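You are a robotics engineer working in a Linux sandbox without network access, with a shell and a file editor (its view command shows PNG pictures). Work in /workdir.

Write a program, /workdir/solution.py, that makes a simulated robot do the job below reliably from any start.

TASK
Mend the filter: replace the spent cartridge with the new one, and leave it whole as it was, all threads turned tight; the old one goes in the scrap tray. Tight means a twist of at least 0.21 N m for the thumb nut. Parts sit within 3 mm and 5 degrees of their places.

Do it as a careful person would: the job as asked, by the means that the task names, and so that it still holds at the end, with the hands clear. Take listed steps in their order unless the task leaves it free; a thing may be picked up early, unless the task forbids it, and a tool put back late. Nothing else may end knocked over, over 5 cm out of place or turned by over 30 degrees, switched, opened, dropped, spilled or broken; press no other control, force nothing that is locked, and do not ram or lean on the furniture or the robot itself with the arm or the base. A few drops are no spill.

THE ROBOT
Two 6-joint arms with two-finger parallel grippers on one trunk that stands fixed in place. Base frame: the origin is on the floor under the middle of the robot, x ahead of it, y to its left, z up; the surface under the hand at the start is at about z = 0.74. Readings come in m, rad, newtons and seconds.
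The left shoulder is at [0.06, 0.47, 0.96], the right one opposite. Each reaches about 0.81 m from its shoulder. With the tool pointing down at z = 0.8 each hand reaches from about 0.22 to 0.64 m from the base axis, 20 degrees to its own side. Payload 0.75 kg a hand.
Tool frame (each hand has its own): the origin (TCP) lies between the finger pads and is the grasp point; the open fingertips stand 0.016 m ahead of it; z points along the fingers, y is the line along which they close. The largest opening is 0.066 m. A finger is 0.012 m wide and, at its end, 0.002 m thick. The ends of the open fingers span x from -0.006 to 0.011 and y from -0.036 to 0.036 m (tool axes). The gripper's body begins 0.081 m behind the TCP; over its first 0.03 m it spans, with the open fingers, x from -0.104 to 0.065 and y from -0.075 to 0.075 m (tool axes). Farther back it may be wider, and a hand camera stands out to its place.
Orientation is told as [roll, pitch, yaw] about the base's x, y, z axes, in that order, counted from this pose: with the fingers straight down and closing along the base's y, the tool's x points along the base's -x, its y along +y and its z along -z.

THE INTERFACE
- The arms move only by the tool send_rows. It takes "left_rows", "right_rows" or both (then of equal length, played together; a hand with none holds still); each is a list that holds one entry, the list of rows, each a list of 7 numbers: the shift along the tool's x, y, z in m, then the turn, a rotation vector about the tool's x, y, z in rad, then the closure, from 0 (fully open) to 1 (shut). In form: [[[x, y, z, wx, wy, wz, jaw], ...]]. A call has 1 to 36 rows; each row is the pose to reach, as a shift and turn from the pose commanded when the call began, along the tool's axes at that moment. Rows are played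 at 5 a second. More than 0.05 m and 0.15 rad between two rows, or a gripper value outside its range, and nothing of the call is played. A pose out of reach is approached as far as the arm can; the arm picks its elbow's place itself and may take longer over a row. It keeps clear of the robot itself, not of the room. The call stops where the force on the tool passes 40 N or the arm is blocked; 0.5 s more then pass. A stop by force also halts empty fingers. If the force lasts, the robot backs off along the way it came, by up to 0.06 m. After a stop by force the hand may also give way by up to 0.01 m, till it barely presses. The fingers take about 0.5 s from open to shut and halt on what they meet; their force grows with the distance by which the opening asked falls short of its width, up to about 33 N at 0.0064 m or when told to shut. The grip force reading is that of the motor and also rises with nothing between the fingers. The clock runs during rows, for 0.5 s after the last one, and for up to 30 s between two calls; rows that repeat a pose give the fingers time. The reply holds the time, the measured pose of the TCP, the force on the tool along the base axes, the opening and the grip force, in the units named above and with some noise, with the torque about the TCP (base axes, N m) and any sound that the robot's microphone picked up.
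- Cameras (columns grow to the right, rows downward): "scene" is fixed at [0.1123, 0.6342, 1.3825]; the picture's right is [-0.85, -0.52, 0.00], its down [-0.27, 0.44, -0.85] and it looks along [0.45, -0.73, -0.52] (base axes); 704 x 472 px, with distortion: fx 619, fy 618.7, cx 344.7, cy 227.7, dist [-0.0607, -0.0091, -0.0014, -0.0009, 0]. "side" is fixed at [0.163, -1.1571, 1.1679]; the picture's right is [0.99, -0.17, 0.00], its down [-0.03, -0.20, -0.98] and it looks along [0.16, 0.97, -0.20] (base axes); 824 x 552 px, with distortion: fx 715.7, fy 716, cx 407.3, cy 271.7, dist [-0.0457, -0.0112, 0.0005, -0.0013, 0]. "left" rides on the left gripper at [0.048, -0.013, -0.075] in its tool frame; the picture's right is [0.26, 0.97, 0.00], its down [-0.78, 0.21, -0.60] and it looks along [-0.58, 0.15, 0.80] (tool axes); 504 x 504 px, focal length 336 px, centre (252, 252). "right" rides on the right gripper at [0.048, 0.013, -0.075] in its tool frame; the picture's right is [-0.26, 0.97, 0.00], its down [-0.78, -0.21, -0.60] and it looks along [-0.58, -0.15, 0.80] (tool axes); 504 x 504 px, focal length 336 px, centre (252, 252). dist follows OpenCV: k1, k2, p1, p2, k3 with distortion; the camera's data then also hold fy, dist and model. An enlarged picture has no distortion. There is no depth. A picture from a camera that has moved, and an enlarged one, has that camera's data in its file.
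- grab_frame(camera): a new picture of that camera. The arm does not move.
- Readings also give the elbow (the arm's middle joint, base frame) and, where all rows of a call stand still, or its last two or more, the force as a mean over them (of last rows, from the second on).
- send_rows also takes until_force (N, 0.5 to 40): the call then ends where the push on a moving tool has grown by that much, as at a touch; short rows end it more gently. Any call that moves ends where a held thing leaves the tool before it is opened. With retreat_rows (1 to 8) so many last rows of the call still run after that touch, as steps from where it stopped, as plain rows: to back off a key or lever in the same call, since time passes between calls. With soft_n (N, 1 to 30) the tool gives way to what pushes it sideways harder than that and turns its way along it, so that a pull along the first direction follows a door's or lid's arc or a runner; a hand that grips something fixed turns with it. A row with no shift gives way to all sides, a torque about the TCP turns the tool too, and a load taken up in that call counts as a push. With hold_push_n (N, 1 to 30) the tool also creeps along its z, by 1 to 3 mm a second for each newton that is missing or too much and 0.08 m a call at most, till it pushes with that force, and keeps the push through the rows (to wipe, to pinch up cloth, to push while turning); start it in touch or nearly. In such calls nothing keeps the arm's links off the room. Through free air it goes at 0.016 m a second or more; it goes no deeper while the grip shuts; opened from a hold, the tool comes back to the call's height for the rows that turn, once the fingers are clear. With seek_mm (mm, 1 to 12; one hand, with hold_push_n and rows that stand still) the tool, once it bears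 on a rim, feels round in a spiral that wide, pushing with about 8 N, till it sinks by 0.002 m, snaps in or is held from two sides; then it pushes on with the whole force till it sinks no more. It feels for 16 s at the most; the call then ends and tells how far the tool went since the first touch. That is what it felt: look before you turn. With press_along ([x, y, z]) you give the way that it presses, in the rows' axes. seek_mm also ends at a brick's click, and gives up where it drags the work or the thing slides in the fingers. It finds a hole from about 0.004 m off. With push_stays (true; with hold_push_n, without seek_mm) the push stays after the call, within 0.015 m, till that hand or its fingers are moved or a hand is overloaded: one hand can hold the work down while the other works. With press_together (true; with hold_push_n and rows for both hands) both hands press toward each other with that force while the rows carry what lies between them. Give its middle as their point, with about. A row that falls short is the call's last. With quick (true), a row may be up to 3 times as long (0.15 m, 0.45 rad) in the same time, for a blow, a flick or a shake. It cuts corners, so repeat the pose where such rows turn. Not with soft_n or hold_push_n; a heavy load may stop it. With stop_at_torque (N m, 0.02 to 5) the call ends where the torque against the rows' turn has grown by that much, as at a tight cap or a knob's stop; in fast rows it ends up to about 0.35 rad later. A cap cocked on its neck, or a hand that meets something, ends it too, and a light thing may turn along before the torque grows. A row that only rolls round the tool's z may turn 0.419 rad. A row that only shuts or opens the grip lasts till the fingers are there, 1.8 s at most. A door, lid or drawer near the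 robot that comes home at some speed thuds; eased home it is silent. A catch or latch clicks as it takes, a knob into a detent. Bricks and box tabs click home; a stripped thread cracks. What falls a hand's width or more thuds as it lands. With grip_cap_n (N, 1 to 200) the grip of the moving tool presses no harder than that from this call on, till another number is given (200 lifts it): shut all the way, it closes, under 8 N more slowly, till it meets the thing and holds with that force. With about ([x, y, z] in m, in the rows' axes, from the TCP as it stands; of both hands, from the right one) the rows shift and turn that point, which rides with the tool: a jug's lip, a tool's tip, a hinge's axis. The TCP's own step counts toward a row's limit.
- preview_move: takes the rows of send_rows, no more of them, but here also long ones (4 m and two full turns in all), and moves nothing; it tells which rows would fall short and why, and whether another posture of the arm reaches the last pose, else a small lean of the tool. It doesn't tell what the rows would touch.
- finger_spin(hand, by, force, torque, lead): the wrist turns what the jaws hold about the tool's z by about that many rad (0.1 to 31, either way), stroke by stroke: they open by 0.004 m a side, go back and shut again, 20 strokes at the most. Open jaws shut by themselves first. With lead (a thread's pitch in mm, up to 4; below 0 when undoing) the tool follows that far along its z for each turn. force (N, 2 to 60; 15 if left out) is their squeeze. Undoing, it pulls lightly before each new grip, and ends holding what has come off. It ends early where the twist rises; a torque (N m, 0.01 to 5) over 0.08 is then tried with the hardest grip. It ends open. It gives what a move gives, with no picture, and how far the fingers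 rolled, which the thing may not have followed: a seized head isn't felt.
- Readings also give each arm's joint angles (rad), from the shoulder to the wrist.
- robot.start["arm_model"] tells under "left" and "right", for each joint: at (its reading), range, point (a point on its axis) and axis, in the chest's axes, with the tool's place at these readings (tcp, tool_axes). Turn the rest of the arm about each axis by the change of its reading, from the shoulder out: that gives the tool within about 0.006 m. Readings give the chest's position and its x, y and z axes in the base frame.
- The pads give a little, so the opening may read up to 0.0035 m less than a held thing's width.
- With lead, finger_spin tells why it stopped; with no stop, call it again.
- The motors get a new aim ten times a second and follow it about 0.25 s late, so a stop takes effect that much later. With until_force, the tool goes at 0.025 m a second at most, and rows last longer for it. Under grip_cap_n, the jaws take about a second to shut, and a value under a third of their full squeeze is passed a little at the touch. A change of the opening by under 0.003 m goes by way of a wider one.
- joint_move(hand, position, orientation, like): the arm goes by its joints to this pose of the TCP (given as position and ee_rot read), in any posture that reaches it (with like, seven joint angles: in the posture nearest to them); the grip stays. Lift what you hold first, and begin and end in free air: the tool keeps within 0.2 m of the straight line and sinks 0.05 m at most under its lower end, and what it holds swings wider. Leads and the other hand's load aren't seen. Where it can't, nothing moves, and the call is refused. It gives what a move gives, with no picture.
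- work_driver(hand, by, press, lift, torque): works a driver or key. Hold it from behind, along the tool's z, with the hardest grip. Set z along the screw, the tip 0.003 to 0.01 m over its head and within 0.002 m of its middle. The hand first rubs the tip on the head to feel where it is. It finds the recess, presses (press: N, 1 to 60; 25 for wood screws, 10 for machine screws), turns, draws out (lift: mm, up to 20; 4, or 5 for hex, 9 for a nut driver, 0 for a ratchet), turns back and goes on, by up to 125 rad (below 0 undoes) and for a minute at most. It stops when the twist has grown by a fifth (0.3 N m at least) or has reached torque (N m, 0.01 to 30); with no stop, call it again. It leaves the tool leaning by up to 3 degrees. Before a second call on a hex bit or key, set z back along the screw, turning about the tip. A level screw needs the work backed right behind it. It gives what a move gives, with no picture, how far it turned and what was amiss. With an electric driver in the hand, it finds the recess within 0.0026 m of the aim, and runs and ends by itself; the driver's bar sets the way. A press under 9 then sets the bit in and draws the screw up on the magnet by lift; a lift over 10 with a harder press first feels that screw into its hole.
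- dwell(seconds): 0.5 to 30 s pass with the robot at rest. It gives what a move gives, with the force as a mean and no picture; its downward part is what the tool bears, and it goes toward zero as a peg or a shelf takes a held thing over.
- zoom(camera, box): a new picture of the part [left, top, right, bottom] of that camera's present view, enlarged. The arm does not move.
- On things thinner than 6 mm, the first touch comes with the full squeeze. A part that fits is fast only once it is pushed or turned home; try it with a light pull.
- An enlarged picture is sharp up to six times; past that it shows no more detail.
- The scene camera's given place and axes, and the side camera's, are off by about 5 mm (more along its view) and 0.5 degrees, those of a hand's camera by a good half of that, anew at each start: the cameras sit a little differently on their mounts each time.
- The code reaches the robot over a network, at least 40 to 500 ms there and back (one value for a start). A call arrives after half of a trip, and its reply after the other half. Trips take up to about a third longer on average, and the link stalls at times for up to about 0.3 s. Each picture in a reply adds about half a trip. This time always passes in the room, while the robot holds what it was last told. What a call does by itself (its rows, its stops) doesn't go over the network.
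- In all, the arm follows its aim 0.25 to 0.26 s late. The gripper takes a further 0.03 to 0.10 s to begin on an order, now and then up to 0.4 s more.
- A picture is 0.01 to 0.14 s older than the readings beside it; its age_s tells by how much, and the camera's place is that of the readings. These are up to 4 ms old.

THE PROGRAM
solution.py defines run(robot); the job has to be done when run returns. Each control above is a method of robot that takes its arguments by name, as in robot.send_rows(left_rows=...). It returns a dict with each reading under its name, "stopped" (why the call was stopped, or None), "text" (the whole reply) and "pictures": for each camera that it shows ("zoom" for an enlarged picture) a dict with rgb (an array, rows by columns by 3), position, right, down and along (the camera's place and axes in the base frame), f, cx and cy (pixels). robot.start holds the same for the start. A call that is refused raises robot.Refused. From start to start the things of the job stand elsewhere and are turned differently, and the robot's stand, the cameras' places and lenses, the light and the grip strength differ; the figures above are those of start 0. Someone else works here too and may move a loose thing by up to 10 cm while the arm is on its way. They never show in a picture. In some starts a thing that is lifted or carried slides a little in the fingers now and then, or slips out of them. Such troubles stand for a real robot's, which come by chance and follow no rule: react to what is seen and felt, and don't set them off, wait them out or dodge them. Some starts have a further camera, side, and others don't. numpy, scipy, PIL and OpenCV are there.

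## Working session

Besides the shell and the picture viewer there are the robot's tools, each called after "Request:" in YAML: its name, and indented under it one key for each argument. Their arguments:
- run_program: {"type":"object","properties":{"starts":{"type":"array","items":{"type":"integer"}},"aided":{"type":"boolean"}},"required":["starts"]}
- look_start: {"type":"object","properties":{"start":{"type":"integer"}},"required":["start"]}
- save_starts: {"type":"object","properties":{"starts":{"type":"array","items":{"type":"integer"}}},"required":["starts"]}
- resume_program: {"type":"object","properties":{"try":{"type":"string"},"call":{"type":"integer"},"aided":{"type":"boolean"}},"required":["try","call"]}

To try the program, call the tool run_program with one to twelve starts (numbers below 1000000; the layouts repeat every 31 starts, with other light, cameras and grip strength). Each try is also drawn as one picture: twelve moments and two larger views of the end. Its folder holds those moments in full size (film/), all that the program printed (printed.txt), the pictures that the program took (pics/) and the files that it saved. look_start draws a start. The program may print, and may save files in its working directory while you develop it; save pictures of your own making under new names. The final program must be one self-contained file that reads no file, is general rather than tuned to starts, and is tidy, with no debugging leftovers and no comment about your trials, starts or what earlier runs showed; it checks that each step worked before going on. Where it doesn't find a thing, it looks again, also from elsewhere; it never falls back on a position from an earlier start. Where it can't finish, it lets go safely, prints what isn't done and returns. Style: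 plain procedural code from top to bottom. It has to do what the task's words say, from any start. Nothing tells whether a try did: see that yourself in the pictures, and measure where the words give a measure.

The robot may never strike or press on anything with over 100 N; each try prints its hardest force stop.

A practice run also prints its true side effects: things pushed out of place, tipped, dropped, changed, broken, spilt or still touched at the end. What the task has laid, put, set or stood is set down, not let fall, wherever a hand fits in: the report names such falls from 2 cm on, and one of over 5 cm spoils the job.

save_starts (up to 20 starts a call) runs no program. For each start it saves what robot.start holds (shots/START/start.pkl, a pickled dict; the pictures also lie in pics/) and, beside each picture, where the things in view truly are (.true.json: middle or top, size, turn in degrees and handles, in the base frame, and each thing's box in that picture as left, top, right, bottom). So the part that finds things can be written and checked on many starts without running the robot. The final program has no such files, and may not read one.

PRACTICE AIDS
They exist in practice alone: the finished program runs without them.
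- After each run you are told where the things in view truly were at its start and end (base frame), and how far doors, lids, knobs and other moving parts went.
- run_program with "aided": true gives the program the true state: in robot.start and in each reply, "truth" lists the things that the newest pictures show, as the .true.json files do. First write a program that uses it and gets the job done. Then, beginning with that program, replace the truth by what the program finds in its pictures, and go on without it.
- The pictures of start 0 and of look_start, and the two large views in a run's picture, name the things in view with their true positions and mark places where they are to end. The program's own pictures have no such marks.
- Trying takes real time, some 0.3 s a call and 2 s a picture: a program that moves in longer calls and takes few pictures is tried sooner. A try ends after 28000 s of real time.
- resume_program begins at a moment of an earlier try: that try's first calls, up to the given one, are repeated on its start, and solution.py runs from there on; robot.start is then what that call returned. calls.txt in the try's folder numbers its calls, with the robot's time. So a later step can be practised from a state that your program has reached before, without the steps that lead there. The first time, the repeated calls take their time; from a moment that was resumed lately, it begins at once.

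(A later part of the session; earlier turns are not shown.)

Request:
run_program:
  starts: [313,66,314,317,324,325,326,327,328,329,330,331]
  aided: true

```text
start 313: the program ran to its end; ended at 506 s after 291 calls; force stops 0; side effects: none; picture: runs/036_start313/film.png
truly, at the start (base frame, m): new cartridge middle [0.508, 0.156, 0.787], turned -46.0 degrees; filter bell middle [0.433, 0.02, 0.822], turned -90.0 degrees; thumb nut middle [0.433, 0.02, 0.884], turned -90.0 degrees; spent cartridge middle [0.433, 0.02, 0.817], turned -90.0 degrees; scrap top [0.423, -0.195, 0.744], turned -90.0 degrees; scrap tray middle [0.423, -0.195, 0.754], turned -90.0 degrees; plunger knob middle [0.353, 0.375, 0.752], turned -90.0 degrees; locking collar middle [0.448, 0.375, 0.751], turned -90.0 degrees; spout middle [0.552, 0.387, 0.787], turned -90.0 degrees; plunger knob middle [0.353, 0.47, 0.752], turned -90.0 degrees
truly, at the end (base frame, m): new cartridge middle [0.433, 0.02, 0.817], turned -61.0 degrees; filter bell middle [0.433, 0.019, 0.822], turned -93.0 degrees; thumb nut middle [0.433, 0.02, 0.884], turned 126.0 degrees; spent cartridge middle [0.427, -0.195, 0.791], turned -107.0 degrees; scrap top [0.423, -0.195, 0.744], turned -90.0 degrees; plunger knob middle [0.353, 0.375, 0.752], turned -90.0 degrees; plunger knob middle [0.353, 0.47, 0.752], turned -90.0 degrees; locking collar middle [0.448, 0.375, 0.751], turned -90.0 degrees; scrap tray middle [0.423, -0.195, 0.754], turned -90.0 degrees; locking collar middle [0.448, 0.47, 0.751], turned -90.0 degrees; spout middle [0.552, 0.387, 0.787], turned -90.0 degrees; spout middle [0.552, 0.443, 0.787], turned -90.0 degrees; cane sugar box middle [0.348, -0.562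, 0.755], turned 3.0 degrees; shipping label middle [0.531, -0.542, 0.815], turned -90.0 degrees; spout holder middle [0.578, 0.415, 0.752], turned -90.0 degrees; label feeder middle [0.564, -0.542, 0.777], turned -90.0 degrees
The thumb nut was tightened with 0.36 N m.

start 66: the program ran to its end; ended at 493 s after 249 calls; force stops 0; side effects: none; picture: runs/036_start66/film.png
truly, at the start (base frame, m): new cartridge middle [0.478, 0.342, 0.787], turned 87.0 degrees; filter bell middle [0.483, 0.07, 0.822], turned -90.0 degrees; thumb nut middle [0.483, 0.07, 0.884], turned -90.0 degrees; spent cartridge middle [0.483, 0.07, 0.817], turned -90.0 degrees; scrap top [0.473, -0.145, 0.744], turned -90.0 degrees; scrap tray middle [0.473, -0.145, 0.754], turned -90.0 degrees; plunger knob middle [0.403, 0.425, 0.752], turned -90.0 degrees; locking collar middle [0.498, 0.425, 0.751], turned -90.0 degrees; plunger knob middle [0.403, 0.52, 0.752], turned -90.0 degrees; spout middle [0.602, 0.437, 0.787], turned -90.0 degrees; locking collar middle [0.498, 0.52, 0.751], turned -90.0 degrees; spout middle [0.602, 0.493, 0.787], turned -90.0 degrees
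truly, at the end (base frame, m): new cartridge middle [0.486, 0.42, 0.785], turned 164.0 degrees; filter bell middle [0.361, 0.009, 0.792], turned -104.0 degrees; thumb nut middle [0.452, 0.23, 0.75], turned 168.0 degrees; spent cartridge middle [0.48, -0.138, 0.791], turned -107.0 degrees; scrap top [0.473, -0.145, 0.744], turned -90.0 degrees; plunger knob middle [0.403, 0.425, 0.752], turned -90.0 degrees; locking collar middle [0.498, 0.425, 0.751], turned -90.0 degrees; cane sugar box middle [0.398, -0.512, 0.755], turned 3.0 degrees; plunger knob middle [0.403, 0.52, 0.752], turned -90.0 degrees; scrap tray middle [0.473, -0.145, 0.754], turned -90.0 degrees; shipping label middle [0.581, -0.492, 0.815], turned -90.0 degrees; locking collar middle [0.498, 0.52, 0.751], turned -90.0 degrees; spout middle [0.602, 0.437, 0.787], turned -90.0 degrees; drip coffee box middle [0.398, -0.607, 0.761], turned -2.0 degrees; spout middle [0.602, 0.493, 0.787], turned -90.0 degrees; label feeder middle [0.614, -0.492, 0.777], turned -90.0 degrees
truly, parts that move: brown carton left bottom flap turns from 90 (shut) to 0 (open) degrees: 0 at the start, 0 to 0 on the way, 0 at the end; brown carton left wall turns from 90 (shut) to 0 (open) degrees: 2 at the start, 2 to 2 on the way, 2 at the end
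Trying again: stopped in row 15 (left hand): the held thing left the tool; the commanded pose is now the measured one
Trying again: the new cartridge is not where it was
Stopped: no hand can get at the new cartridge. Not done: fit the new cartridge, put the bell on, screw the thu

start 314: the program ran to its end; ended at 368 s after 193 calls; force stops 0; side effects: wf bell on the floor; picture: runs/036_start314/film.png
truly, at the start (base frame, m): new cartridge middle [0.478, 0.342, 0.787], turned 87.0 degrees; filter bell middle [0.483, 0.07, 0.822], turned -90.0 degrees; thumb nut middle [0.483, 0.07, 0.884], turned -90.0 degrees; spent cartridge middle [0.483, 0.07, 0.817], turned -90.0 degrees; scrap top [0.473, -0.145, 0.744], turned -90.0 degrees; scrap tray middle [0.473, -0.145, 0.754], turned -90.0 degrees; plunger knob middle [0.403, 0.425, 0.752], turned -90.0 degrees; locking collar middle [0.498, 0.425, 0.751], turned -90.0 degrees; spout middle [0.602, 0.437, 0.787], turned -90.0 degrees; plunger knob middle [0.403, 0.52, 0.752], turned -90.0 degrees
truly, at the end (base frame, m): new cartridge middle [0.478, 0.342, 0.787], turned 87.0 degrees; filter bell middle [-0.056, 0.36, 0.029], turned -146.0 degrees; thumb nut middle [0.461, 0.225, 0.75], turned 168.0 degrees; spent cartridge middle [0.483, 0.07, 0.817], turned -90.0 degrees; scrap top [0.473, -0.145, 0.744], turned -90.0 degrees; plunger knob middle [0.403, 0.425, 0.752], turned -90.0 degrees; cane sugar box middle [0.398, -0.512, 0.755], turned 3.0 degrees; locking collar middle [0.498, 0.425, 0.751], turned -90.0 degrees; plunger knob middle [0.403, 0.52, 0.752], turned -90.0 degrees; scrap tray middle [0.473, -0.145, 0.754], turned -90.0 degrees; shipping label middle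 [0.581, -0.492, 0.815], turned -90.0 degrees; locking collar middle [0.498, 0.52, 0.751], turned -90.0 degrees; spout middle [0.602, 0.437, 0.787], turned -90.0 degrees; drip coffee box middle [0.398, -0.607, 0.761], turned -2.0 degrees; spout middle [0.602, 0.493, 0.787], turned -90.0 degrees; label feeder middle [0.614, -0.492, 0.777], turned -90.0 degrees
truly, parts that move: brown carton left bottom flap turns from 90 (shut) to 0 (open) degrees: 0 at the start, 0 to 0 on the way, 0 at the end
SOUND thud 199.2
Trying again: stopped in row 10 (left hand): the held thing left the tool; the commanded pose is now the measured one
SOUND thud, thud, thud 286.8
Trying again: stopped in row 8 (left hand): the held thing left the tool; the commanded pose is now the measured one
Stopped: the filter bell was not found. Not done: take the bell off, put the spent cartridge in the scrap tray

start 317: the program ran to its end; ended at 561 s after 311 calls; force stops 0; side effects: none; picture: runs/036_start317/film.png
truly, at the start (base frame, m): new cartridge middle [0.486, 0.23, 0.787], turned -64.0 degrees; filter bell middle [0.483, 0.07, 0.822], turned -90.0 degrees; thumb nut middle [0.483, 0.07, 0.884], turned -90.0 degrees; spent cartridge middle [0.483, 0.07, 0.817], turned -90.0 degrees; scrap top [0.473, -0.145, 0.744], turned -90.0 degrees; plunger knob middle [0.403, 0.425, 0.752], turned -90.0 degrees; scrap tray middle [0.473, -0.145, 0.754], turned -90.0 degrees; locking collar middle [0.498, 0.425, 0.751], turned -90.0 degrees; plunger knob middle [0.403, 0.52, 0.752], turned -90.0 degrees; spout middle [0.602, 0.437, 0.787], turned -90.0 degrees; locking collar middle [0.498, 0.52, 0.751], turned -90.0 degrees
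truly, at the end (base frame, m): new cartridge middle [0.483, 0.07, 0.817], turned -79.0 degrees; filter bell middle [0.483, 0.07, 0.822], turned -86.0 degrees; thumb nut middle [0.483, 0.07, 0.884], turned 134.0 degrees; spent cartridge middle [0.475, -0.138, 0.791], turned -104.0 degrees; scrap top [0.473, -0.145, 0.744], turned -90.0 degrees; plunger knob middle [0.403, 0.425, 0.752], turned -90.0 degrees; cane sugar box middle [0.398, -0.512, 0.755], turned 3.0 degrees; locking collar middle [0.498, 0.425, 0.751], turned -90.0 degrees; plunger knob middle [0.403, 0.52, 0.752], turned -90.0 degrees; shipping label middle [0.581, -0.492, 0.815], turned -90.0 degrees; scrap tray middle [0.473, -0.145, 0.754], turned -90.0 degrees; drip coffee box middle [0.398, -0.607, 0.761], turned -2.0 degrees; locking collar middle [0.498, 0.52, 0.751], turned -90.0 degrees; spout middle [0.602, 0.437, 0.787], turned -90.0 degrees; label feeder middle [0.614, -0.492, 0.777], turned -90.0 degrees; spout middle [0.602, 0.493, 0.787], turned -90.0 degrees
The thumb nut was tightened with 0.42 N m.

start 324: the program ran to its end; ended at 724 s after 387 calls; force stops 0; side effects: none; picture: runs/036_start324/film.png
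truly, at the start (base frame, m): new cartridge middle [0.43, 0.226, 0.787], turned 13.0 degrees; filter bell middle [0.433, 0.02, 0.822], turned -90.0 degrees; thumb nut middle [0.433, 0.02, 0.884], turned -90.0 degrees; spent cartridge middle [0.433, 0.02, 0.817], turned -90.0 degrees; scrap top [0.423, -0.195, 0.744], turned -90.0 degrees; scrap tray middle [0.423, -0.195, 0.754], turned -90.0 degrees; plunger knob middle [0.353, 0.375, 0.752], turned -90.0 degrees; locking collar middle [0.448, 0.375, 0.751], turned -90.0 degrees; spout middle [0.552, 0.387, 0.787], turned -90.0 degrees; plunger knob middle [0.353, 0.47, 0.752], turned -90.0 degrees
truly, at the end (base frame, m): new cartridge middle [0.433, 0.02, 0.817], turned -4.0 degrees; filter bell middle [0.434, 0.019, 0.822], turned -90.0 degrees; thumb nut middle [0.433, 0.02, 0.884], turned 130.0 degrees; spent cartridge middle [0.426, -0.19, 0.791], turned -106.0 degrees; scrap top [0.423, -0.195, 0.744], turned -90.0 degrees; plunger knob middle [0.353, 0.375, 0.752], turned -90.0 degrees; locking collar middle [0.448, 0.375, 0.751], turned -90.0 degrees; plunger knob middle [0.353, 0.47, 0.752], turned -90.0 degrees; scrap tray middle [0.423, -0.195, 0.754], turned -90.0 degrees; locking collar middle [0.448, 0.47, 0.751], turned -90.0 degrees; spout middle [0.552, 0.387, 0.787], turned -90.0 degrees; spout middle [0.552, 0.443, 0.787], turned -90.0 degrees; cane sugar box middle [0.348, -0.562, 0.755], turned 3.0 degrees; shipping label middle [0.531, -0.542, 0.815], turned -90.0 degrees; spout holder middle [0.578, 0.415, 0.752], turned -90.0 degrees; label feeder middle [0.564, -0.542, 0.777], turned -90.0 degrees
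SOUND thud 151.5
Trying again: stopped in row 11 (left hand): the held thing left the tool; the commanded pose is now the measured one
Trying again: the thumb nut is not as it was put
The thumb nut was tightened with 0.34 N m.

start 325: the program ran to its end; ended at 588 s after 349 calls; force stops 6, the hardest at 58 N; side effects: none; picture: runs/036_start325/film.png
truly, at the start (base frame, m): new cartridge middle [0.316, -0.026, 0.787], turned 99.0 degrees; filter bell middle [0.433, 0.02, 0.822], turned -90.0 degrees; thumb nut middle [0.433, 0.02, 0.884], turned -90.0 degrees; spent cartridge middle [0.433, 0.02, 0.817], turned -90.0 degrees; scrap top [0.423, -0.195, 0.744], turned -90.0 degrees; scrap tray middle [0.423, -0.195, 0.754], turned -90.0 degrees; plunger knob middle [0.353, 0.375, 0.752], turned -90.0 degrees; locking collar middle [0.448, 0.375, 0.751], turned -90.0 degrees; leaflet middle [0.65, -0.043, 0.873], turned -88.0 degrees; spout middle [0.552, 0.387, 0.787], turned -90.0 degrees; plunger knob middle [0.353, 0.47, 0.752], turned -90.0 degrees
truly, at the end (base frame, m): new cartridge middle [0.336, 0.593, 0.763], turned 118.0 degrees; filter bell middle [0.433, 0.27, 0.792], turned -68.0 degrees; thumb nut middle [0.43, 0.18, 0.75], turned 164.0 degrees; spent cartridge middle [0.425, -0.188, 0.791], turned -109.0 degrees; scrap top [0.423, -0.195, 0.744], turned -90.0 degrees; plunger knob middle [0.353, 0.375, 0.752], turned -90.0 degrees; locking collar middle [0.448, 0.375, 0.751], turned -90.0 degrees; plunger knob middle [0.353, 0.47, 0.752], turned -90.0 degrees; scrap tray middle [0.423, -0.195, 0.754], turned -90.0 degrees; locking collar middle [0.448, 0.47, 0.751], turned -90.0 degrees; spout middle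 [0.552, 0.387, 0.787], turned -90.0 degrees; spout middle [0.552, 0.443, 0.787], turned -90.0 degrees; cane sugar box middle [0.348, -0.562, 0.755], turned 3.0 degrees; shipping label middle [0.531, -0.542, 0.815], turned -90.0 degrees; spout holder middle [0.578, 0.415, 0.752], turned -90.0 degrees; label feeder middle [0.564, -0.542, 0.777], turned -90.0 degrees
Trying again: stopped in row 11 (left hand): the held thing left the tool; the commanded pose is now the measured one
Trying again: stopped in row 3 (left hand): the held thing left the tool; the commanded pose is now the measured one
Trying again: stopped in row 5 (left hand): the force on the tool passed its limit at 43 N (the readings are from after the 
Trying again: stopped in row 5 (left hand): the force on the tool passed its limit at 57 N (the readings are from after the 
Trying again: stopped in row 5 (left hand): the force on the tool passed its limit at 45 N (the readings are from after the 
Trying again: stopped in row 5 (left hand): the force on the tool passed its limit at 58 N (the readings are from after the 
Trying again: stopped in row 5 (left hand): the force on the tool passed its limit at 56 N (the readings are from after the 
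Trying again: stopped in row 5 (left hand): the force on the tool passed its limit at 44 N (the readings are from after the 
Stopped: it kept going wrong. Not done: fit the new cartridge, put the bell on, screw the thumb nut tight.

start 326: the program ran to its end; ended at 553 s after 323 calls; force stops 0; side effects: none; picture: runs/036_start326/film.png
truly, at the start (base frame, m): new cartridge middle [0.472, 0.257, 0.787], turned 108.0 degrees; filter bell middle [0.483, 0.07, 0.822], turned -90.0 degrees; thumb nut middle [0.483, 0.07, 0.884], turned -90.0 degrees; spent cartridge middle [0.483, 0.07, 0.817], turned -90.0 degrees; scrap top [0.473, -0.145, 0.744], turned -90.0 degrees; scrap tray middle [0.473, -0.145, 0.754], turned -90.0 degrees; plunger knob middle [0.403, 0.425, 0.752], turned -90.0 degrees
truly, at the end (base frame, m): new cartridge middle [0.483, 0.07, 0.817], turned 99.0 degrees; filter bell middle [0.484, 0.07, 0.822], turned -90.0 degrees; thumb nut middle [0.483, 0.07, 0.884], turned 131.0 degrees; spent cartridge middle [0.479, -0.14, 0.791], turned -107.0 degrees; scrap top [0.473, -0.145, 0.744], turned -90.0 degrees; plunger knob middle [0.403, 0.425, 0.752], turned -90.0 degrees; locking collar middle [0.498, 0.425, 0.751], turned -90.0 degrees; cane sugar box middle [0.398, -0.512, 0.755], turned 3.0 degrees; plunger knob middle [0.403, 0.52, 0.752], turned -90.0 degrees; scrap tray middle [0.473, -0.145, 0.754], turned -90.0 degrees; shipping label middle [0.581, -0.492, 0.815], turned -90.0 degrees; locking collar middle [0.498, 0.52, 0.751], turned -90.0 degrees; spout middle [0.602, 0.437, 0.787], turned -90.0 degrees; drip coffee box middle [0.398, -0.607, 0.761], turned -2.0 degrees; spout middle [0.602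, 0.493, 0.787], turned -90.0 degrees; label feeder middle [0.614, -0.492, 0.777], turned -90.0 degrees
Trying again: stopped in row 9 (left hand): the held thing left the tool; the commanded pose is now the measured one
The thumb nut was tightened with 0.42 N m.

start 327: the program ran to its end; ended at 643 s after 314 calls; force stops 0; side effects: none; picture: runs/036_start327/film.png
truly, at the start (base frame, m): new cartridge middle [0.411, 0.248, 0.787], turned 15.0 degrees; filter bell middle [0.483, 0.07, 0.822], turned -90.0 degrees; thumb nut middle [0.483, 0.07, 0.884], turned -90.0 degrees; spent cartridge middle [0.483, 0.07, 0.817], turned -90.0 degrees; scrap top [0.473, -0.145, 0.744], turned -90.0 degrees; plunger knob middle [0.403, 0.425, 0.752], turned -90.0 degrees; locking collar middle [0.498, 0.425, 0.751], turned -90.0 degrees; scrap tray middle [0.473, -0.145, 0.754], turned -90.0 degrees; plunger knob middle [0.403, 0.52, 0.752], turned -90.0 degrees; spout middle [0.602, 0.437, 0.787], turned -90.0 degrees
truly, at the end (base frame, m): new cartridge middle [0.484, 0.07, 0.817], turned 4.0 degrees; filter bell middle [0.484, 0.07, 0.822], turned -90.0 degrees; thumb nut middle [0.483, 0.07, 0.884], turned 133.0 degrees; spent cartridge middle [0.479, -0.14, 0.791], turned -103.0 degrees; scrap top [0.473, -0.145, 0.744], turned -90.0 degrees; plunger knob middle [0.403, 0.425, 0.752], turned -90.0 degrees; locking collar middle [0.498, 0.425, 0.751], turned -90.0 degrees; plunger knob middle [0.403, 0.52, 0.752], turned -90.0 degrees; cane sugar box middle [0.398, -0.512, 0.755], turned 3.0 degrees; scrap tray middle [0.473, -0.145, 0.754], turned -90.0 degrees; shipping label middle [0.581, -0.492, 0.815], turned -90.0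 degrees; locking collar middle [0.498, 0.52, 0.751], turned -90.0 degrees; spout middle [0.602, 0.437, 0.787], turned -90.0 degrees; drip coffee box middle [0.398, -0.607, 0.761], turned -2.0 degrees; spout middle [0.602, 0.493, 0.787], turned -90.0 degrees; label feeder middle [0.614, -0.492, 0.777], turned -90.0 degrees
The thumb nut was tightened with 0.35 N m.

start 328: the program ran to its end; ended at 571 s after 293 calls; force stops 0; side effects: none; picture: runs/036_start328/film.png
truly, at the start (base frame, m): new cartridge middle [0.281, 0.051, 0.787], turned 34.0 degrees; filter bell middle [0.383, -0.08, 0.822], turned -90.0 degrees; thumb nut middle [0.383, -0.08, 0.884], turned -90.0 degrees; spent cartridge middle [0.383, -0.08, 0.817], turned -90.0 degrees; scrap top [0.373, -0.295, 0.744], turned -90.0 degrees; scrap tray middle [0.373, -0.295, 0.754], turned -90.0 degrees; plunger knob middle [0.303, 0.275, 0.752], turned -90.0 degrees; locking collar middle [0.398, 0.275, 0.751], turned -90.0 degrees; spout middle [0.502, 0.287, 0.787], turned -90.0 degrees
truly, at the end (base frame, m): new cartridge middle [0.383, -0.08, 0.817], turned 16.0 degrees; filter bell middle [0.383, -0.081, 0.822], turned -118.0 degrees; thumb nut middle [0.383, -0.08, 0.884], turned 144.0 degrees; spent cartridge middle [0.373, -0.296, 0.791], turned -112.0 degrees; scrap top [0.373, -0.295, 0.744], turned -90.0 degrees; plunger knob middle [0.303, 0.37, 0.752], turned -90.0 degrees; plunger knob middle [0.303, 0.275, 0.752], turned -90.0 degrees; scrap tray middle [0.373, -0.295, 0.754], turned -90.0 degrees; locking collar middle [0.398, 0.37, 0.751], turned -90.0 degrees; locking collar middle [0.398, 0.275, 0.751], turned -90.0 degrees; spout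 middle [0.502, 0.343, 0.787], turned -90.0 degrees; spout middle [0.502, 0.287, 0.787], turned -90.0 degrees; spout holder middle [0.528, 0.315, 0.752], turned -90.0 degrees; shipping label middle [0.481, -0.642, 0.815], turned -90.0 degrees; cane sugar box middle [0.298, -0.662, 0.755], turned 3.0 degrees
Trying again: the filter bell is not where it was
The thumb nut was tightened with 0.36 N m.

start 329: the program ran to its end; ended at 501 s after 276 calls; force stops 0; side effects: none; picture: runs/036_start329/film.png
truly, at the start (base frame, m): new cartridge middle [0.332, 0.075, 0.787], turned 86.0 degrees; filter bell middle [0.383, -0.08, 0.822], turned -90.0 degrees; thumb nut middle [0.383, -0.08, 0.884], turned -90.0 degrees; spent cartridge middle [0.383, -0.08, 0.817], turned -90.0 degrees; scrap top [0.373, -0.295, 0.744], turned -90.0 degrees; plunger knob middle [0.303, 0.275, 0.752], turned -90.0 degrees; locking collar middle [0.398, 0.275, 0.751], turned -90.0 degrees; scrap tray middle [0.373, -0.295, 0.754], turned -90.0 degrees; spout middle [0.502, 0.287, 0.787], turned -90.0 degrees; leaflet middle [0.617, -0.075, 0.873], turned -91.0 degrees; plunger knob middle [0.303, 0.37, 0.752], turned -90.0 degrees; locking collar middle [0.398, 0.37, 0.751], turned -90.0 degrees; spout middle [0.502, 0.343, 0.787], turned -90.0 degrees
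truly, at the end (base frame, m): new cartridge middle [0.383, -0.08, 0.817], turned 73.0 degrees; filter bell middle [0.384, -0.08, 0.822], turned -88.0 degrees; thumb nut middle [0.383, -0.08, 0.884], turned 134.0 degrees; spent cartridge middle [0.374, -0.296, 0.791], turned -112.0 degrees; scrap top [0.373, -0.295, 0.744], turned -90.0 degrees; plunger knob middle [0.303, 0.37, 0.752], turned -90.0 degrees; plunger knob middle [0.303, 0.275, 0.752], turned -90.0 degrees; locking collar middle [0.398, 0.37, 0.751], turned -90.0 degrees; scrap tray middle [0.373, -0.295, 0.754], turned -90.0 degrees; locking collar middle [0.398, 0.275, 0.751], turned -90.0 degrees; spout middle [0.502, 0.343, 0.787], turned -90.0 degrees; spout middle [0.502, 0.287, 0.787], turned -90.0 degrees; spout holder middle [0.528, 0.315, 0.752], turned -90.0 degrees; shipping label middle [0.481, -0.642, 0.815], turned -90.0 degrees; leaflet middle [0.617, -0.075, 0.873], turned -91.0 degrees; cane sugar box middle [0.298, -0.662, 0.755], turned 3.0 degrees
The thumb nut was tightened with 0.35 N m.

start 330: the program ran to its end; ended at 583 s after 295 calls; force stops 0; side effects: none; picture: runs/036_start330/film.png
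truly, at the start (base frame, m): new cartridge middle [0.299, 0.228, 0.787], turned -2.0 degrees; filter bell middle [0.433, 0.07, 0.822], turned -90.0 degrees; thumb nut middle [0.433, 0.07, 0.884], turned -90.0 degrees; spent cartridge middle [0.433, 0.07, 0.817], turned -90.0 degrees; scrap top [0.423, -0.145, 0.744], turned -90.0 degrees; scrap tray middle [0.423, -0.145, 0.754], turned -90.0 degrees; plunger knob middle [0.353, 0.425, 0.752], turned -90.0 degrees
truly, at the end (base frame, m): new cartridge middle [0.433, 0.07, 0.817], turned -4.0 degrees; filter bell middle [0.434, 0.07, 0.822], turned -91.0 degrees; thumb nut middle [0.433, 0.07, 0.884], turned 129.0 degrees; spent cartridge middle [0.427, -0.139, 0.791], turned -103.0 degrees; scrap top [0.423, -0.145, 0.744], turned -90.0 degrees; plunger knob middle [0.353, 0.425, 0.752], turned -90.0 degrees; locking collar middle [0.448, 0.425, 0.751], turned -90.0 degrees; cane sugar box middle [0.348, -0.512, 0.755], turned 3.0 degrees; shipping label middle [0.531, -0.492, 0.815], turned -90.0 degrees; plunger knob middle [0.353, 0.52, 0.752], turned -90.0 degrees; scrap tray middle [0.423, -0.145, 0.754], turned -90.0 degrees; spout middle [0.552, 0.437, 0.787], turned -90.0 degrees; locking collar middle [0.448, 0.52, 0.751], turned -90.0 degrees; spout middle [0.552, 0.493, 0.787], turned -90.0 degrees; drip coffee box middle [0.348, -0.607, 0.761], turned -2.0 degrees; label feeder middle [0.564, -0.492, 0.777], turned -90.0 degrees
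The thumb nut was tightened with 0.38 N m.

start 331: the program ran to its end; ended at 536 s after 311 calls; force stops 0; side effects: none; picture: runs/036_start331/film.png
truly, at the start (base frame, m): new cartridge middle [0.336, 0.043, 0.787], turned -139.0 degrees; filter bell middle [0.433, 0.12, 0.822], turned -90.0 degrees; thumb nut middle [0.433, 0.12, 0.884], turned -90.0 degrees; spent cartridge middle [0.433, 0.12, 0.817], turned -90.0 degrees; scrap top [0.423, -0.095, 0.744], turned -90.0 degrees; scrap tray middle [0.423, -0.095, 0.754], turned -90.0 degrees; leaflet middle [0.687, 0.034, 0.873], turned -90.0 degrees; shipping label middle [0.531, -0.442, 0.815], turned -90.0 degrees; cane sugar box middle [0.348, -0.462, 0.755], turned 3.0 degrees; plunger knob middle [0.353, 0.475, 0.752], turned -90.0 degrees
truly, at the end (base frame, m): new cartridge middle [0.433, 0.12, 0.817], turned -124.0 degrees; filter bell middle [0.434, 0.12, 0.822], turned -89.0 degrees; thumb nut middle [0.433, 0.12, 0.884], turned 133.0 degrees; spent cartridge middle [0.429, -0.09, 0.791], turned -101.0 degrees; scrap top [0.423, -0.095, 0.744], turned -90.0 degrees; cane sugar box middle [0.348, -0.462, 0.755], turned 3.0 degrees; shipping label middle [0.531, -0.442, 0.815], turned -90.0 degrees; plunger knob middle [0.353, 0.475, 0.752], turned -90.0 degrees; locking collar middle [0.448, 0.475, 0.751], turned -90.0 degrees; drip coffee box middle [0.348, -0.557, 0.761], turned -2.0 degrees; label feeder middle [0.564, -0.442, 0.777], turned -90.0 degrees; spout middle [0.552, 0.487, 0.787], turned -90.0 degrees; plunger knob middle [0.353, 0.57, 0.752], turned -90.0 degrees; scrap tray middle [0.423, -0.095, 0.754], turned -90.0 degrees; cocoa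 tin middle [0.468, -0.567, 0.76], turned -90.0 degrees; locking collar middle [0.448, 0.57, 0.751], turned -90.0 degrees
Trying again: the filter bell is not where it was
The thumb nut was tightened with 0.35 N m.
```

```bash
cd /workdir; ls runs | tail -15; cat runs/036_start325/dbg.txt | cut -c1-220 | tail -120
```

```text
034_start313
035_start313
035_start315
036_start313
036_start314
036_start317
036_start324
036_start325
036_start326
036_start327
036_start328
036_start329
036_start330
036_start331
036_start66
  see new [8.7, -4.3, -16.6, 0.1, -160.0] match 0.34 305 lean 1.41 low -0.016
  see new [-5.4, -22.6, 9.5, 42.1, 104.1] match 0.43 213 lean 1.68 low -0.001
  see new [-15.9, -8.6, -24.3, 177.2, 73.6] match 0.33 282 lean 1.38 low -0.024
  see new [-9.0, -7.6, -1.0, 138.7, 0.3] match 0.25 344 lean 1.71 low -0.014
  see new [18.1, 11.3, 13.3, 48.5, 20.6] match 0.34 397 lean 1.62 low 0.008
  see new [22.0, -4.6, 9.5, 163.3, 67.5] match 0.37 397 lean 1.75 low -0.007
  see new [13.2, -6.8, 25.2, -110.2, -110.1] match 0.21 346 lean 1.73 low 0.011
  see new [11.2, 9.9, 6.8, -210.8, -0.1] match 0.37 346 lean 1.78 low -0.012
  see new [27.1, -6.0, 4.6, -165.4, 68.4] match 0.51 346 lean 1.75 low -0.012
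  see new [6.2, 8.1, -17.7, 66.8, -161.1] match 0.56 400 lean 1.40 low -0.017
  see new [-6.8, 13.7, 1.9, 9.9, -9.8] match 0.57 397 lean 1.56 low 0.002
  see new [-6.6, 10.7, -1.8, 65.1, -156.9] match 0.54 344 lean 1.74 low -0.017
  see new [10.5, 22.7, 13.2, -268.4, 111.4] match 0.25 394 lean 1.86 low -0.013
  see new [13.0, 21.2, 3.1, -0.4, -33.3] match 0.27 397 lean 1.60 low -0.000
  see new [14.8, 7.9, 14.3, 0.1, 202.9] match 0.21 397 lean 1.77 low -0.004
  see new [-4.7, 9.9, -9.1, -0.1, 129.6] match 0.16 344 lean 1.44 low -0.009
  see new [33.7, -2.5, 3.8, 184.3, 76.7] match 0.38 400 lean 1.77 low -0.014
  see new [22.5, -7.7, 7.7, -39.6, 16.8] match 0.32 400 lean 1.61 low 0.004
  see new [20.3, 4.0, 12.9, 151.9, 63.0] match 0.35 344 lean 1.73 low -0.002
  see new [-3.5, -3.3, -28.2, -156.6, 378.3] match 0.37 277 lean 1.16 low -0.026
  see new [12.9, -1.2, 3.5, 57.2, 0.0] match 0.31 400 lean 1.51 low 0.003
  see new [-7.2, 2.9, -21.3, 0.2, 369.5] match 0.34 276 lean 1.21 low -0.020
  see new [12.0, -15.1, 18.1, 0.1, 394.4] match 0.31 394 lean 1.96 low -0.016
  see new [15.2, -5.2, -2.1, -97.9, -0.0] match 0.33 344 lean 1.47 low -0.002
  see new [15.3, -17.8, 30.4, 0.2, -382.5] match 0.30 344 lean 1.95 low -0.003
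  see new [18.5, -16.8, 14.7, -120.1, 49.5] match 0.35 397 lean 1.70 low 0.003
  see new [-1.3, 1.7, 3.3, 32.1, 13.4] match 0.18 316 lean 1.61 low 0.000
  see new [14.3, -8.2, 1.6, 83.9, 0.0] match 0.43 316 lean 1.49 low 0.002
  see new [7.0, -9.0, 3.8, 53.6, 0.0] match 0.50 344 lean 1.62 low -0.001
  see new [-12.8, -8.4, 29.4, -183.2, -0.0] match 0.38 397 lean 1.75 low 0.013
  see new [-0.5, -10.0, 9.7, -195.4, 0.0] match 0.38 344 lean 1.38 low 0.010
  see new [3.6, -0.3, 1.7, 62.8, 25.8] match 0.21 344 lean 1.64 low -0.005
  see new [16.6, 20.6, 16.9, -204.1, 85.0] match 0.31 397 lean 1.79 low -0.003
  see new [-7.3, 32.6, -2.1, 78.2, -188.3] match 0.39 187 lean 1.37 low -0.002
  see new [1.6, 5.2, -4.5, 38.4, -92.7] match 0.24 397 lean 1.47 low -0.004
  see new [-6.4, 21.9, -2.0, -0.1, 51.2] match 0.38 221 lean 1.52 low -0.002
  see new [-0.9, 14.7, -2.4, 0.2, -87.3] match 0.40 182 lean 1.48 low -0.002
  see new [-11.6, 37.2, 6.7, -89.2, -213.9] match 0.36 225 lean 1.80 low -0.014
  see new [-4.7, 21.6, 6.2, 0.3, -94.1] match 0.47 131 lean 1.66 low -0.003
  see new [-6.1, 3.8, 8.2, -131.1, 131.0] match 0.14 394 lean 1.76 low -0.009
  see new [-8.6, -33.5, 8.2, 200.0, -83.2] match 0.41 400 lean 1.36 low 0.009
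  fallen [(np.float64(0.56), [346.0, 595.8, 765.5]), (np.float64(0.37), [432.5, 98.0, 768.0]), (np.float64(0.25), [410.5, 48.9, 779.8])]
grip new left cost 2.66 tilt 1.11 roll 0.11 lean 1.56 [-93.7, 576.6, 25.5]
grip new left cost 2.66 tilt 1.11 roll 0.11 lean 1.56 [-93.7, 576.6, 25.5]
  swing [ 0.93 -0.11  2.3  -0.13  0.25  0.03] [ 0.    0.    0.   -0.01  0.    0.02] None 416.6
  swing [ 0.92 -0.12  2.29 -0.13  0.25  0.04] [ 0.    0.02  0.01  0.    0.   -0.01] None 417.4
  hand left fix [-3.9, 1.3, 0.1, 6.2, -2.1, -5.1] match 0.57 387
  swing [ 0.92 -0.14  2.28 -0.09  0.26 -0.01] [ 0.    0.02  0.01 -0.01  0.01  0.01] None 418.6
  step [-0.0, 0.0, 0.0]
  see new [-1.4, 1.6, 0.5, -14.0, 25.3] match 0.51 250 lean 1.59 low 0.001
  see new [-0.1, 0.5, -1.0, 4.7, -8.7] match 0.50 254 lean 1.58 low 0.001
STOP ['chest axes: [[1.0, 0.0, 0.0001], [0.0, 1.0, 0.0001], [-0.0001, -0.0001, 1.0]]', 'stops so far: 1, the hardest at 43 N', 'stopped in row 5 (left hand): the force on the tool passed its limit at 43 N (the readings a
Trying again: stopped in row 5 (left hand): the force on the tool passed its limit at 43 N (the readings are from after the stop); the commanded pose is now the measured one
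   truth [('new cartridge', [0.336, 0.593, 0.763], 90), ('filter bell', [0.433, 0.27, 0.792], 0), ('thumb nut', [0.43, 0.18, 0.75], 0), ('spent cartridge', [0.425, -0.188, 0.791], 0), ('scrap tray', [0.423, -0.195, 0.754
grip new left cost 2.68 tilt 1.13 roll 0.09 lean 1.58 [-95.1, 578.4, 24.2]
grip new left cost 2.68 tilt 1.13 roll 0.09 lean 1.58 [-95.1, 578.4, 24.2]
  swing [-0.45 -0.05  1.99  0.    1.1  -0.  ] [ 0.    0.02 -0.   -0.01  0.    0.  ] None 432.7
  swing [ 0.92 -0.1   2.29 -0.11  0.24  0.02] [-0.    0.    0.    0.    0.01 -0.  ] None 446.1
  swing [ 0.92 -0.11  2.28 -0.11  0.25  0.03] [ 0.    0.02  0.01 -0.    0.   -0.  ] None 447.0
  hand left fix [0.1, 0.1, -0.2, 0.5, -1.1, 0.8] match 0.57 385
  swing [ 0.91 -0.13  2.27 -0.08  0.26 -0.01] [ 0.    0.02  0.01  0.01  0.   -0.02] None 448.2
  step [-0.0, 0.0, 0.0]
  see new [-0.5, 1.0, -0.7, 1.8, -3.4] match 0.52 246 lean 1.57 low 0.001
  see new [-0.0, 0.1, -0.2, 1.1, -2.1] match 0.52 247 lean 1.57 low 0.001
STOP ['chest axes: [[1.0, -0.0001, 0.0001], [0.0001, 1.0, 0.0001], [-0.0001, -0.0001, 1.0]]', 'stops so far: 2, the hardest at 57 N', 'stopped in row 5 (left hand): the force on the tool passed its limit at 57 N (the rea
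Trying again: stopped in row 5 (left hand): the force on the tool passed its limit at 57 N (the readings are from after the stop); the commanded pose is now the measured one
   truth [('new cartridge', [0.336, 0.593, 0.763], 90), ('filter bell', [0.433, 0.27, 0.792], 0), ('thumb nut', [0.43, 0.18, 0.75], 0), ('spent cartridge', [0.425, -0.188, 0.791], 0), ('scrap tray', [0.423, -0.195, 0.754
grip new left cost 2.67 tilt 1.12 roll 0.08 lean 1.57 [-95.4, 579.3, 23.6]
grip new left cost 2.67 tilt 1.12 roll 0.08 lean 1.57 [-95.4, 579.3, 23.6]
  swing [-0.45 -0.05  1.99  0.    1.1  -0.  ] [ 0.    0.02  0.   -0.    0.   -0.  ] None 462.5
  swing [ 0.92 -0.1   2.29 -0.11  0.24  0.02] [-0.    0.    0.    0.01  0.01 -0.01] None 475.9
  swing [ 0.92 -0.11  2.28 -0.11  0.25  0.02] [-0.    0.02  0.01 -0.    0.   -0.  ] None 476.8
  hand left fix [-0.5, -0.3, 0.1, -0.5, -0.8, 0.5] match 0.58 385
  swing [ 0.91 -0.13  2.27 -0.08  0.26 -0.02] [ 0.    0.02  0.01  0.01  0.01 -0.01] None 478.0
  step [-0.0, 0.0, 0.0]
  see new [-0.6, 0.3, -1.0, 5.6, -10.4] match 0.53 250 lean 1.56 low -0.000
  see new [0.0, 0.0, -0.1, 0.2, -0.5] match 0.54 250 lean 1.56 low -0.001
STOP ['chest axes: [[1.0, -0.0001, 0.0001], [0.0001, 1.0, 0.0001], [-0.0001, -0.0001, 1.0]]', 'stops so far: 3, the hardest at 57 N', 'stopped in row 5 (left hand): the force on the tool passed its limit at 45 N (the rea
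Trying again: stopped in row 5 (left hand): the force on the tool passed its limit at 45 N (the readings are from after the stop); the commanded pose is now the measured one
   truth [('new cartridge', [0.336, 0.593, 0.763], 90), ('filter bell', [0.433, 0.27, 0.792], 0), ('thumb nut', [0.43, 0.18, 0.75], 0), ('spent cartridge', [0.425, -0.188, 0.791], 0), ('scrap tray', [0.423, -0.195, 0.754
grip new left cost 2.65 tilt 1.11 roll 0.08 lean 1.56 [-96.0, 579.7, 23.0]
grip new left cost 2.65 tilt 1.11 roll 0.08 lean 1.56 [-96.0, 579.7, 23.0]
  swing [-0.45 -0.05  2.    0.    1.1  -0.  ] [ 0.    0.02  0.   -0.    0.   -0.  ] None 492.4
  swing [ 0.92 -0.1   2.29 -0.11  0.24  0.01] [-0.    0.    0.    0.    0.01  0.  ] None 505.9
  swing [ 0.91 -0.11  2.28 -0.1   0.25  0.02] [ 0.    0.02  0.01  0.    0.   -0.01] None 506.7
  hand left fix [-0.1, -0.0, -0.2, 0.9, -0.5, -0.2] match 0.58 385
  swing [ 0.91 -0.13  2.27 -0.07  0.26 -0.02] [ 0.    0.02  0.02 -0.01 -0.    0.01] None 508.0
  step [-0.0, 0.0, 0.0]
  see new [-0.7, 0.1, 0.2, -4.0, 7.5] match 0.52 250 lean 1.57 low -0.000
  see new [-0.1, -0.1, 0.5, -1.7, 3.2] match 0.51 248 lean 1.57 low 0.000
STOP ['chest axes: [[1.0, -0.0001, 0.0001], [0.0001, 1.0, 0.0001], [-0.0001, -0.0001, 1.0]]', 'stops so far: 4, the hardest at 58 N', 'stopped in row 5 (left hand): the force on the tool passed its limit at 58 N (the rea
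Trying again: stopped in row 5 (left hand): the force on the tool passed its limit at 58 N (the readings are from after the stop); the commanded pose is now the measured one
   truth [('new cartridge', [0.336, 0.593, 0.763], 90), ('filter bell', [0.433, 0.27, 0.792], 0), ('thumb nut', [0.43, 0.18, 0.75], 0), ('spent cartridge', [0.425, -0.188, 0.791], 0), ('scrap tray', [0.423, -0.195, 0.754
grip new left cost 2.67 tilt 1.12 roll 0.08 lean 1.57 [-96.8, 579.7, 23.1]
grip new left cost 2.67 tilt 1.12 roll 0.08 lean 1.57 [-96.8, 579.7, 23.1]
  swing [-0.45 -0.06  2.    0.    1.1  -0.  ] [ 0.    0.02  0.   -0.    0.   -0.  ] None 522.3
  swing [ 0.92 -0.1   2.29 -0.1   0.24  0.02] [-0.    0.    0.   -0.    0.01  0.  ] None 535.7
  swing [ 0.91 -0.11  2.28 -0.1   0.25  0.01] [ 0.    0.02  0.01  0.    0.01 -0.  ] None 536.6
  hand left fix [-0.0, 0.0, 0.0, -0.7, -0.1, 1.3] match 0.59 387
  swing [ 0.91 -0.13  2.27 -0.07  0.26 -0.02] [-0.    0.02  0.02  0.01 -0.   -0.01] None 537.7
  step [-0.0, 0.0, 0.0]
  see new [-0.5, -0.1, 0.7, 1.2, -2.3] match 0.51 253 lean 1.57 low 0.001
  see new [0.0, -0.0, 0.0, -0.0, 0.0] match 0.51 253 lean 1.57 low 0.001
STOP ['chest axes: [[1.0, -0.0001, 0.0], [0.0001, 1.0, 0.0], [0.0, 0.0, 1.0]]', 'stops so far: 5, the hardest at 58 N', 'stopped in row 5 (left hand): the force on the tool passed its limit at 56 N (the readings are from
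Trying again: stopped in row 5 (left hand): the force on the tool passed its limit at 56 N (the readings are from after the stop); the commanded pose is now the measured one
   truth [('new cartridge', [0.336, 0.593, 0.763], 90), ('filter bell', [0.433, 0.27, 0.792], 0), ('thumb nut', [0.43, 0.18, 0.75], 0), ('spent cartridge', [0.425, -0.188, 0.791], 0), ('scrap tray', [0.423, -0.195, 0.754
grip new left cost 2.66 tilt 1.12 roll 0.08 lean 1.57 [-97.3, 579.7, 24.0]
grip new left cost 2.66 tilt 1.12 roll 0.08 lean 1.57 [-97.3, 579.7, 24.0]
  swing [-0.45 -0.06  2.    0.    1.1  -0.  ] [ 0.    0.02  0.   -0.    0.   -0.01] None 552.3
  swing [ 0.92 -0.1   2.29 -0.1   0.24  0.01] [-0.    0.    0.    0.    0.01  0.  ] None 565.9
  swing [ 0.91 -0.11  2.28 -0.1   0.25  0.01] [-0.    0.02  0.01 -0.    0.   -0.  ] None 566.8
  hand left fix [-0.1, 0.2, 0.0, 0.3, -0.4, 0.1] match 0.58 385
  swing [ 0.91 -0.13  2.27 -0.07  0.25 -0.02] [ 0.    0.02  0.01  0.01  0.01 -0.01] None 568.0
  step [-0.0, 0.0, 0.0]
  see new [-0.5, 0.4, -0.3, -1.8, 3.4] match 0.50 253 lean 1.57 low 0.001
  see new [-0.0, 0.0, -0.2, 0.2, -0.3] match 0.50 253 lean 1.57 low 0.000
STOP ['chest axes: [[1.0, 0.0, 0.0001], [0.0, 1.0, 0.0001], [-0.0001, -0.0001, 1.0]]', 'stops so far: 6, the hardest at 58 N', 'stopped in row 5 (left hand): the force on the tool passed its limit at 44 N (the readings a
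Trying again: stopped in row 5 (left hand): the force on the tool passed its limit at 44 N (the readings are from after the stop); the commanded pose is now the measured one
Stopped: it kept going wrong. Not done: fit the new cartridge, put the bell on, screw the thumb nut tight.
  swing [-0.45 -0.06  2.    0.    1.1  -0.  ] [ 0.    0.02 -0.   -0.01  0.01  0.  ] None 581.7
```

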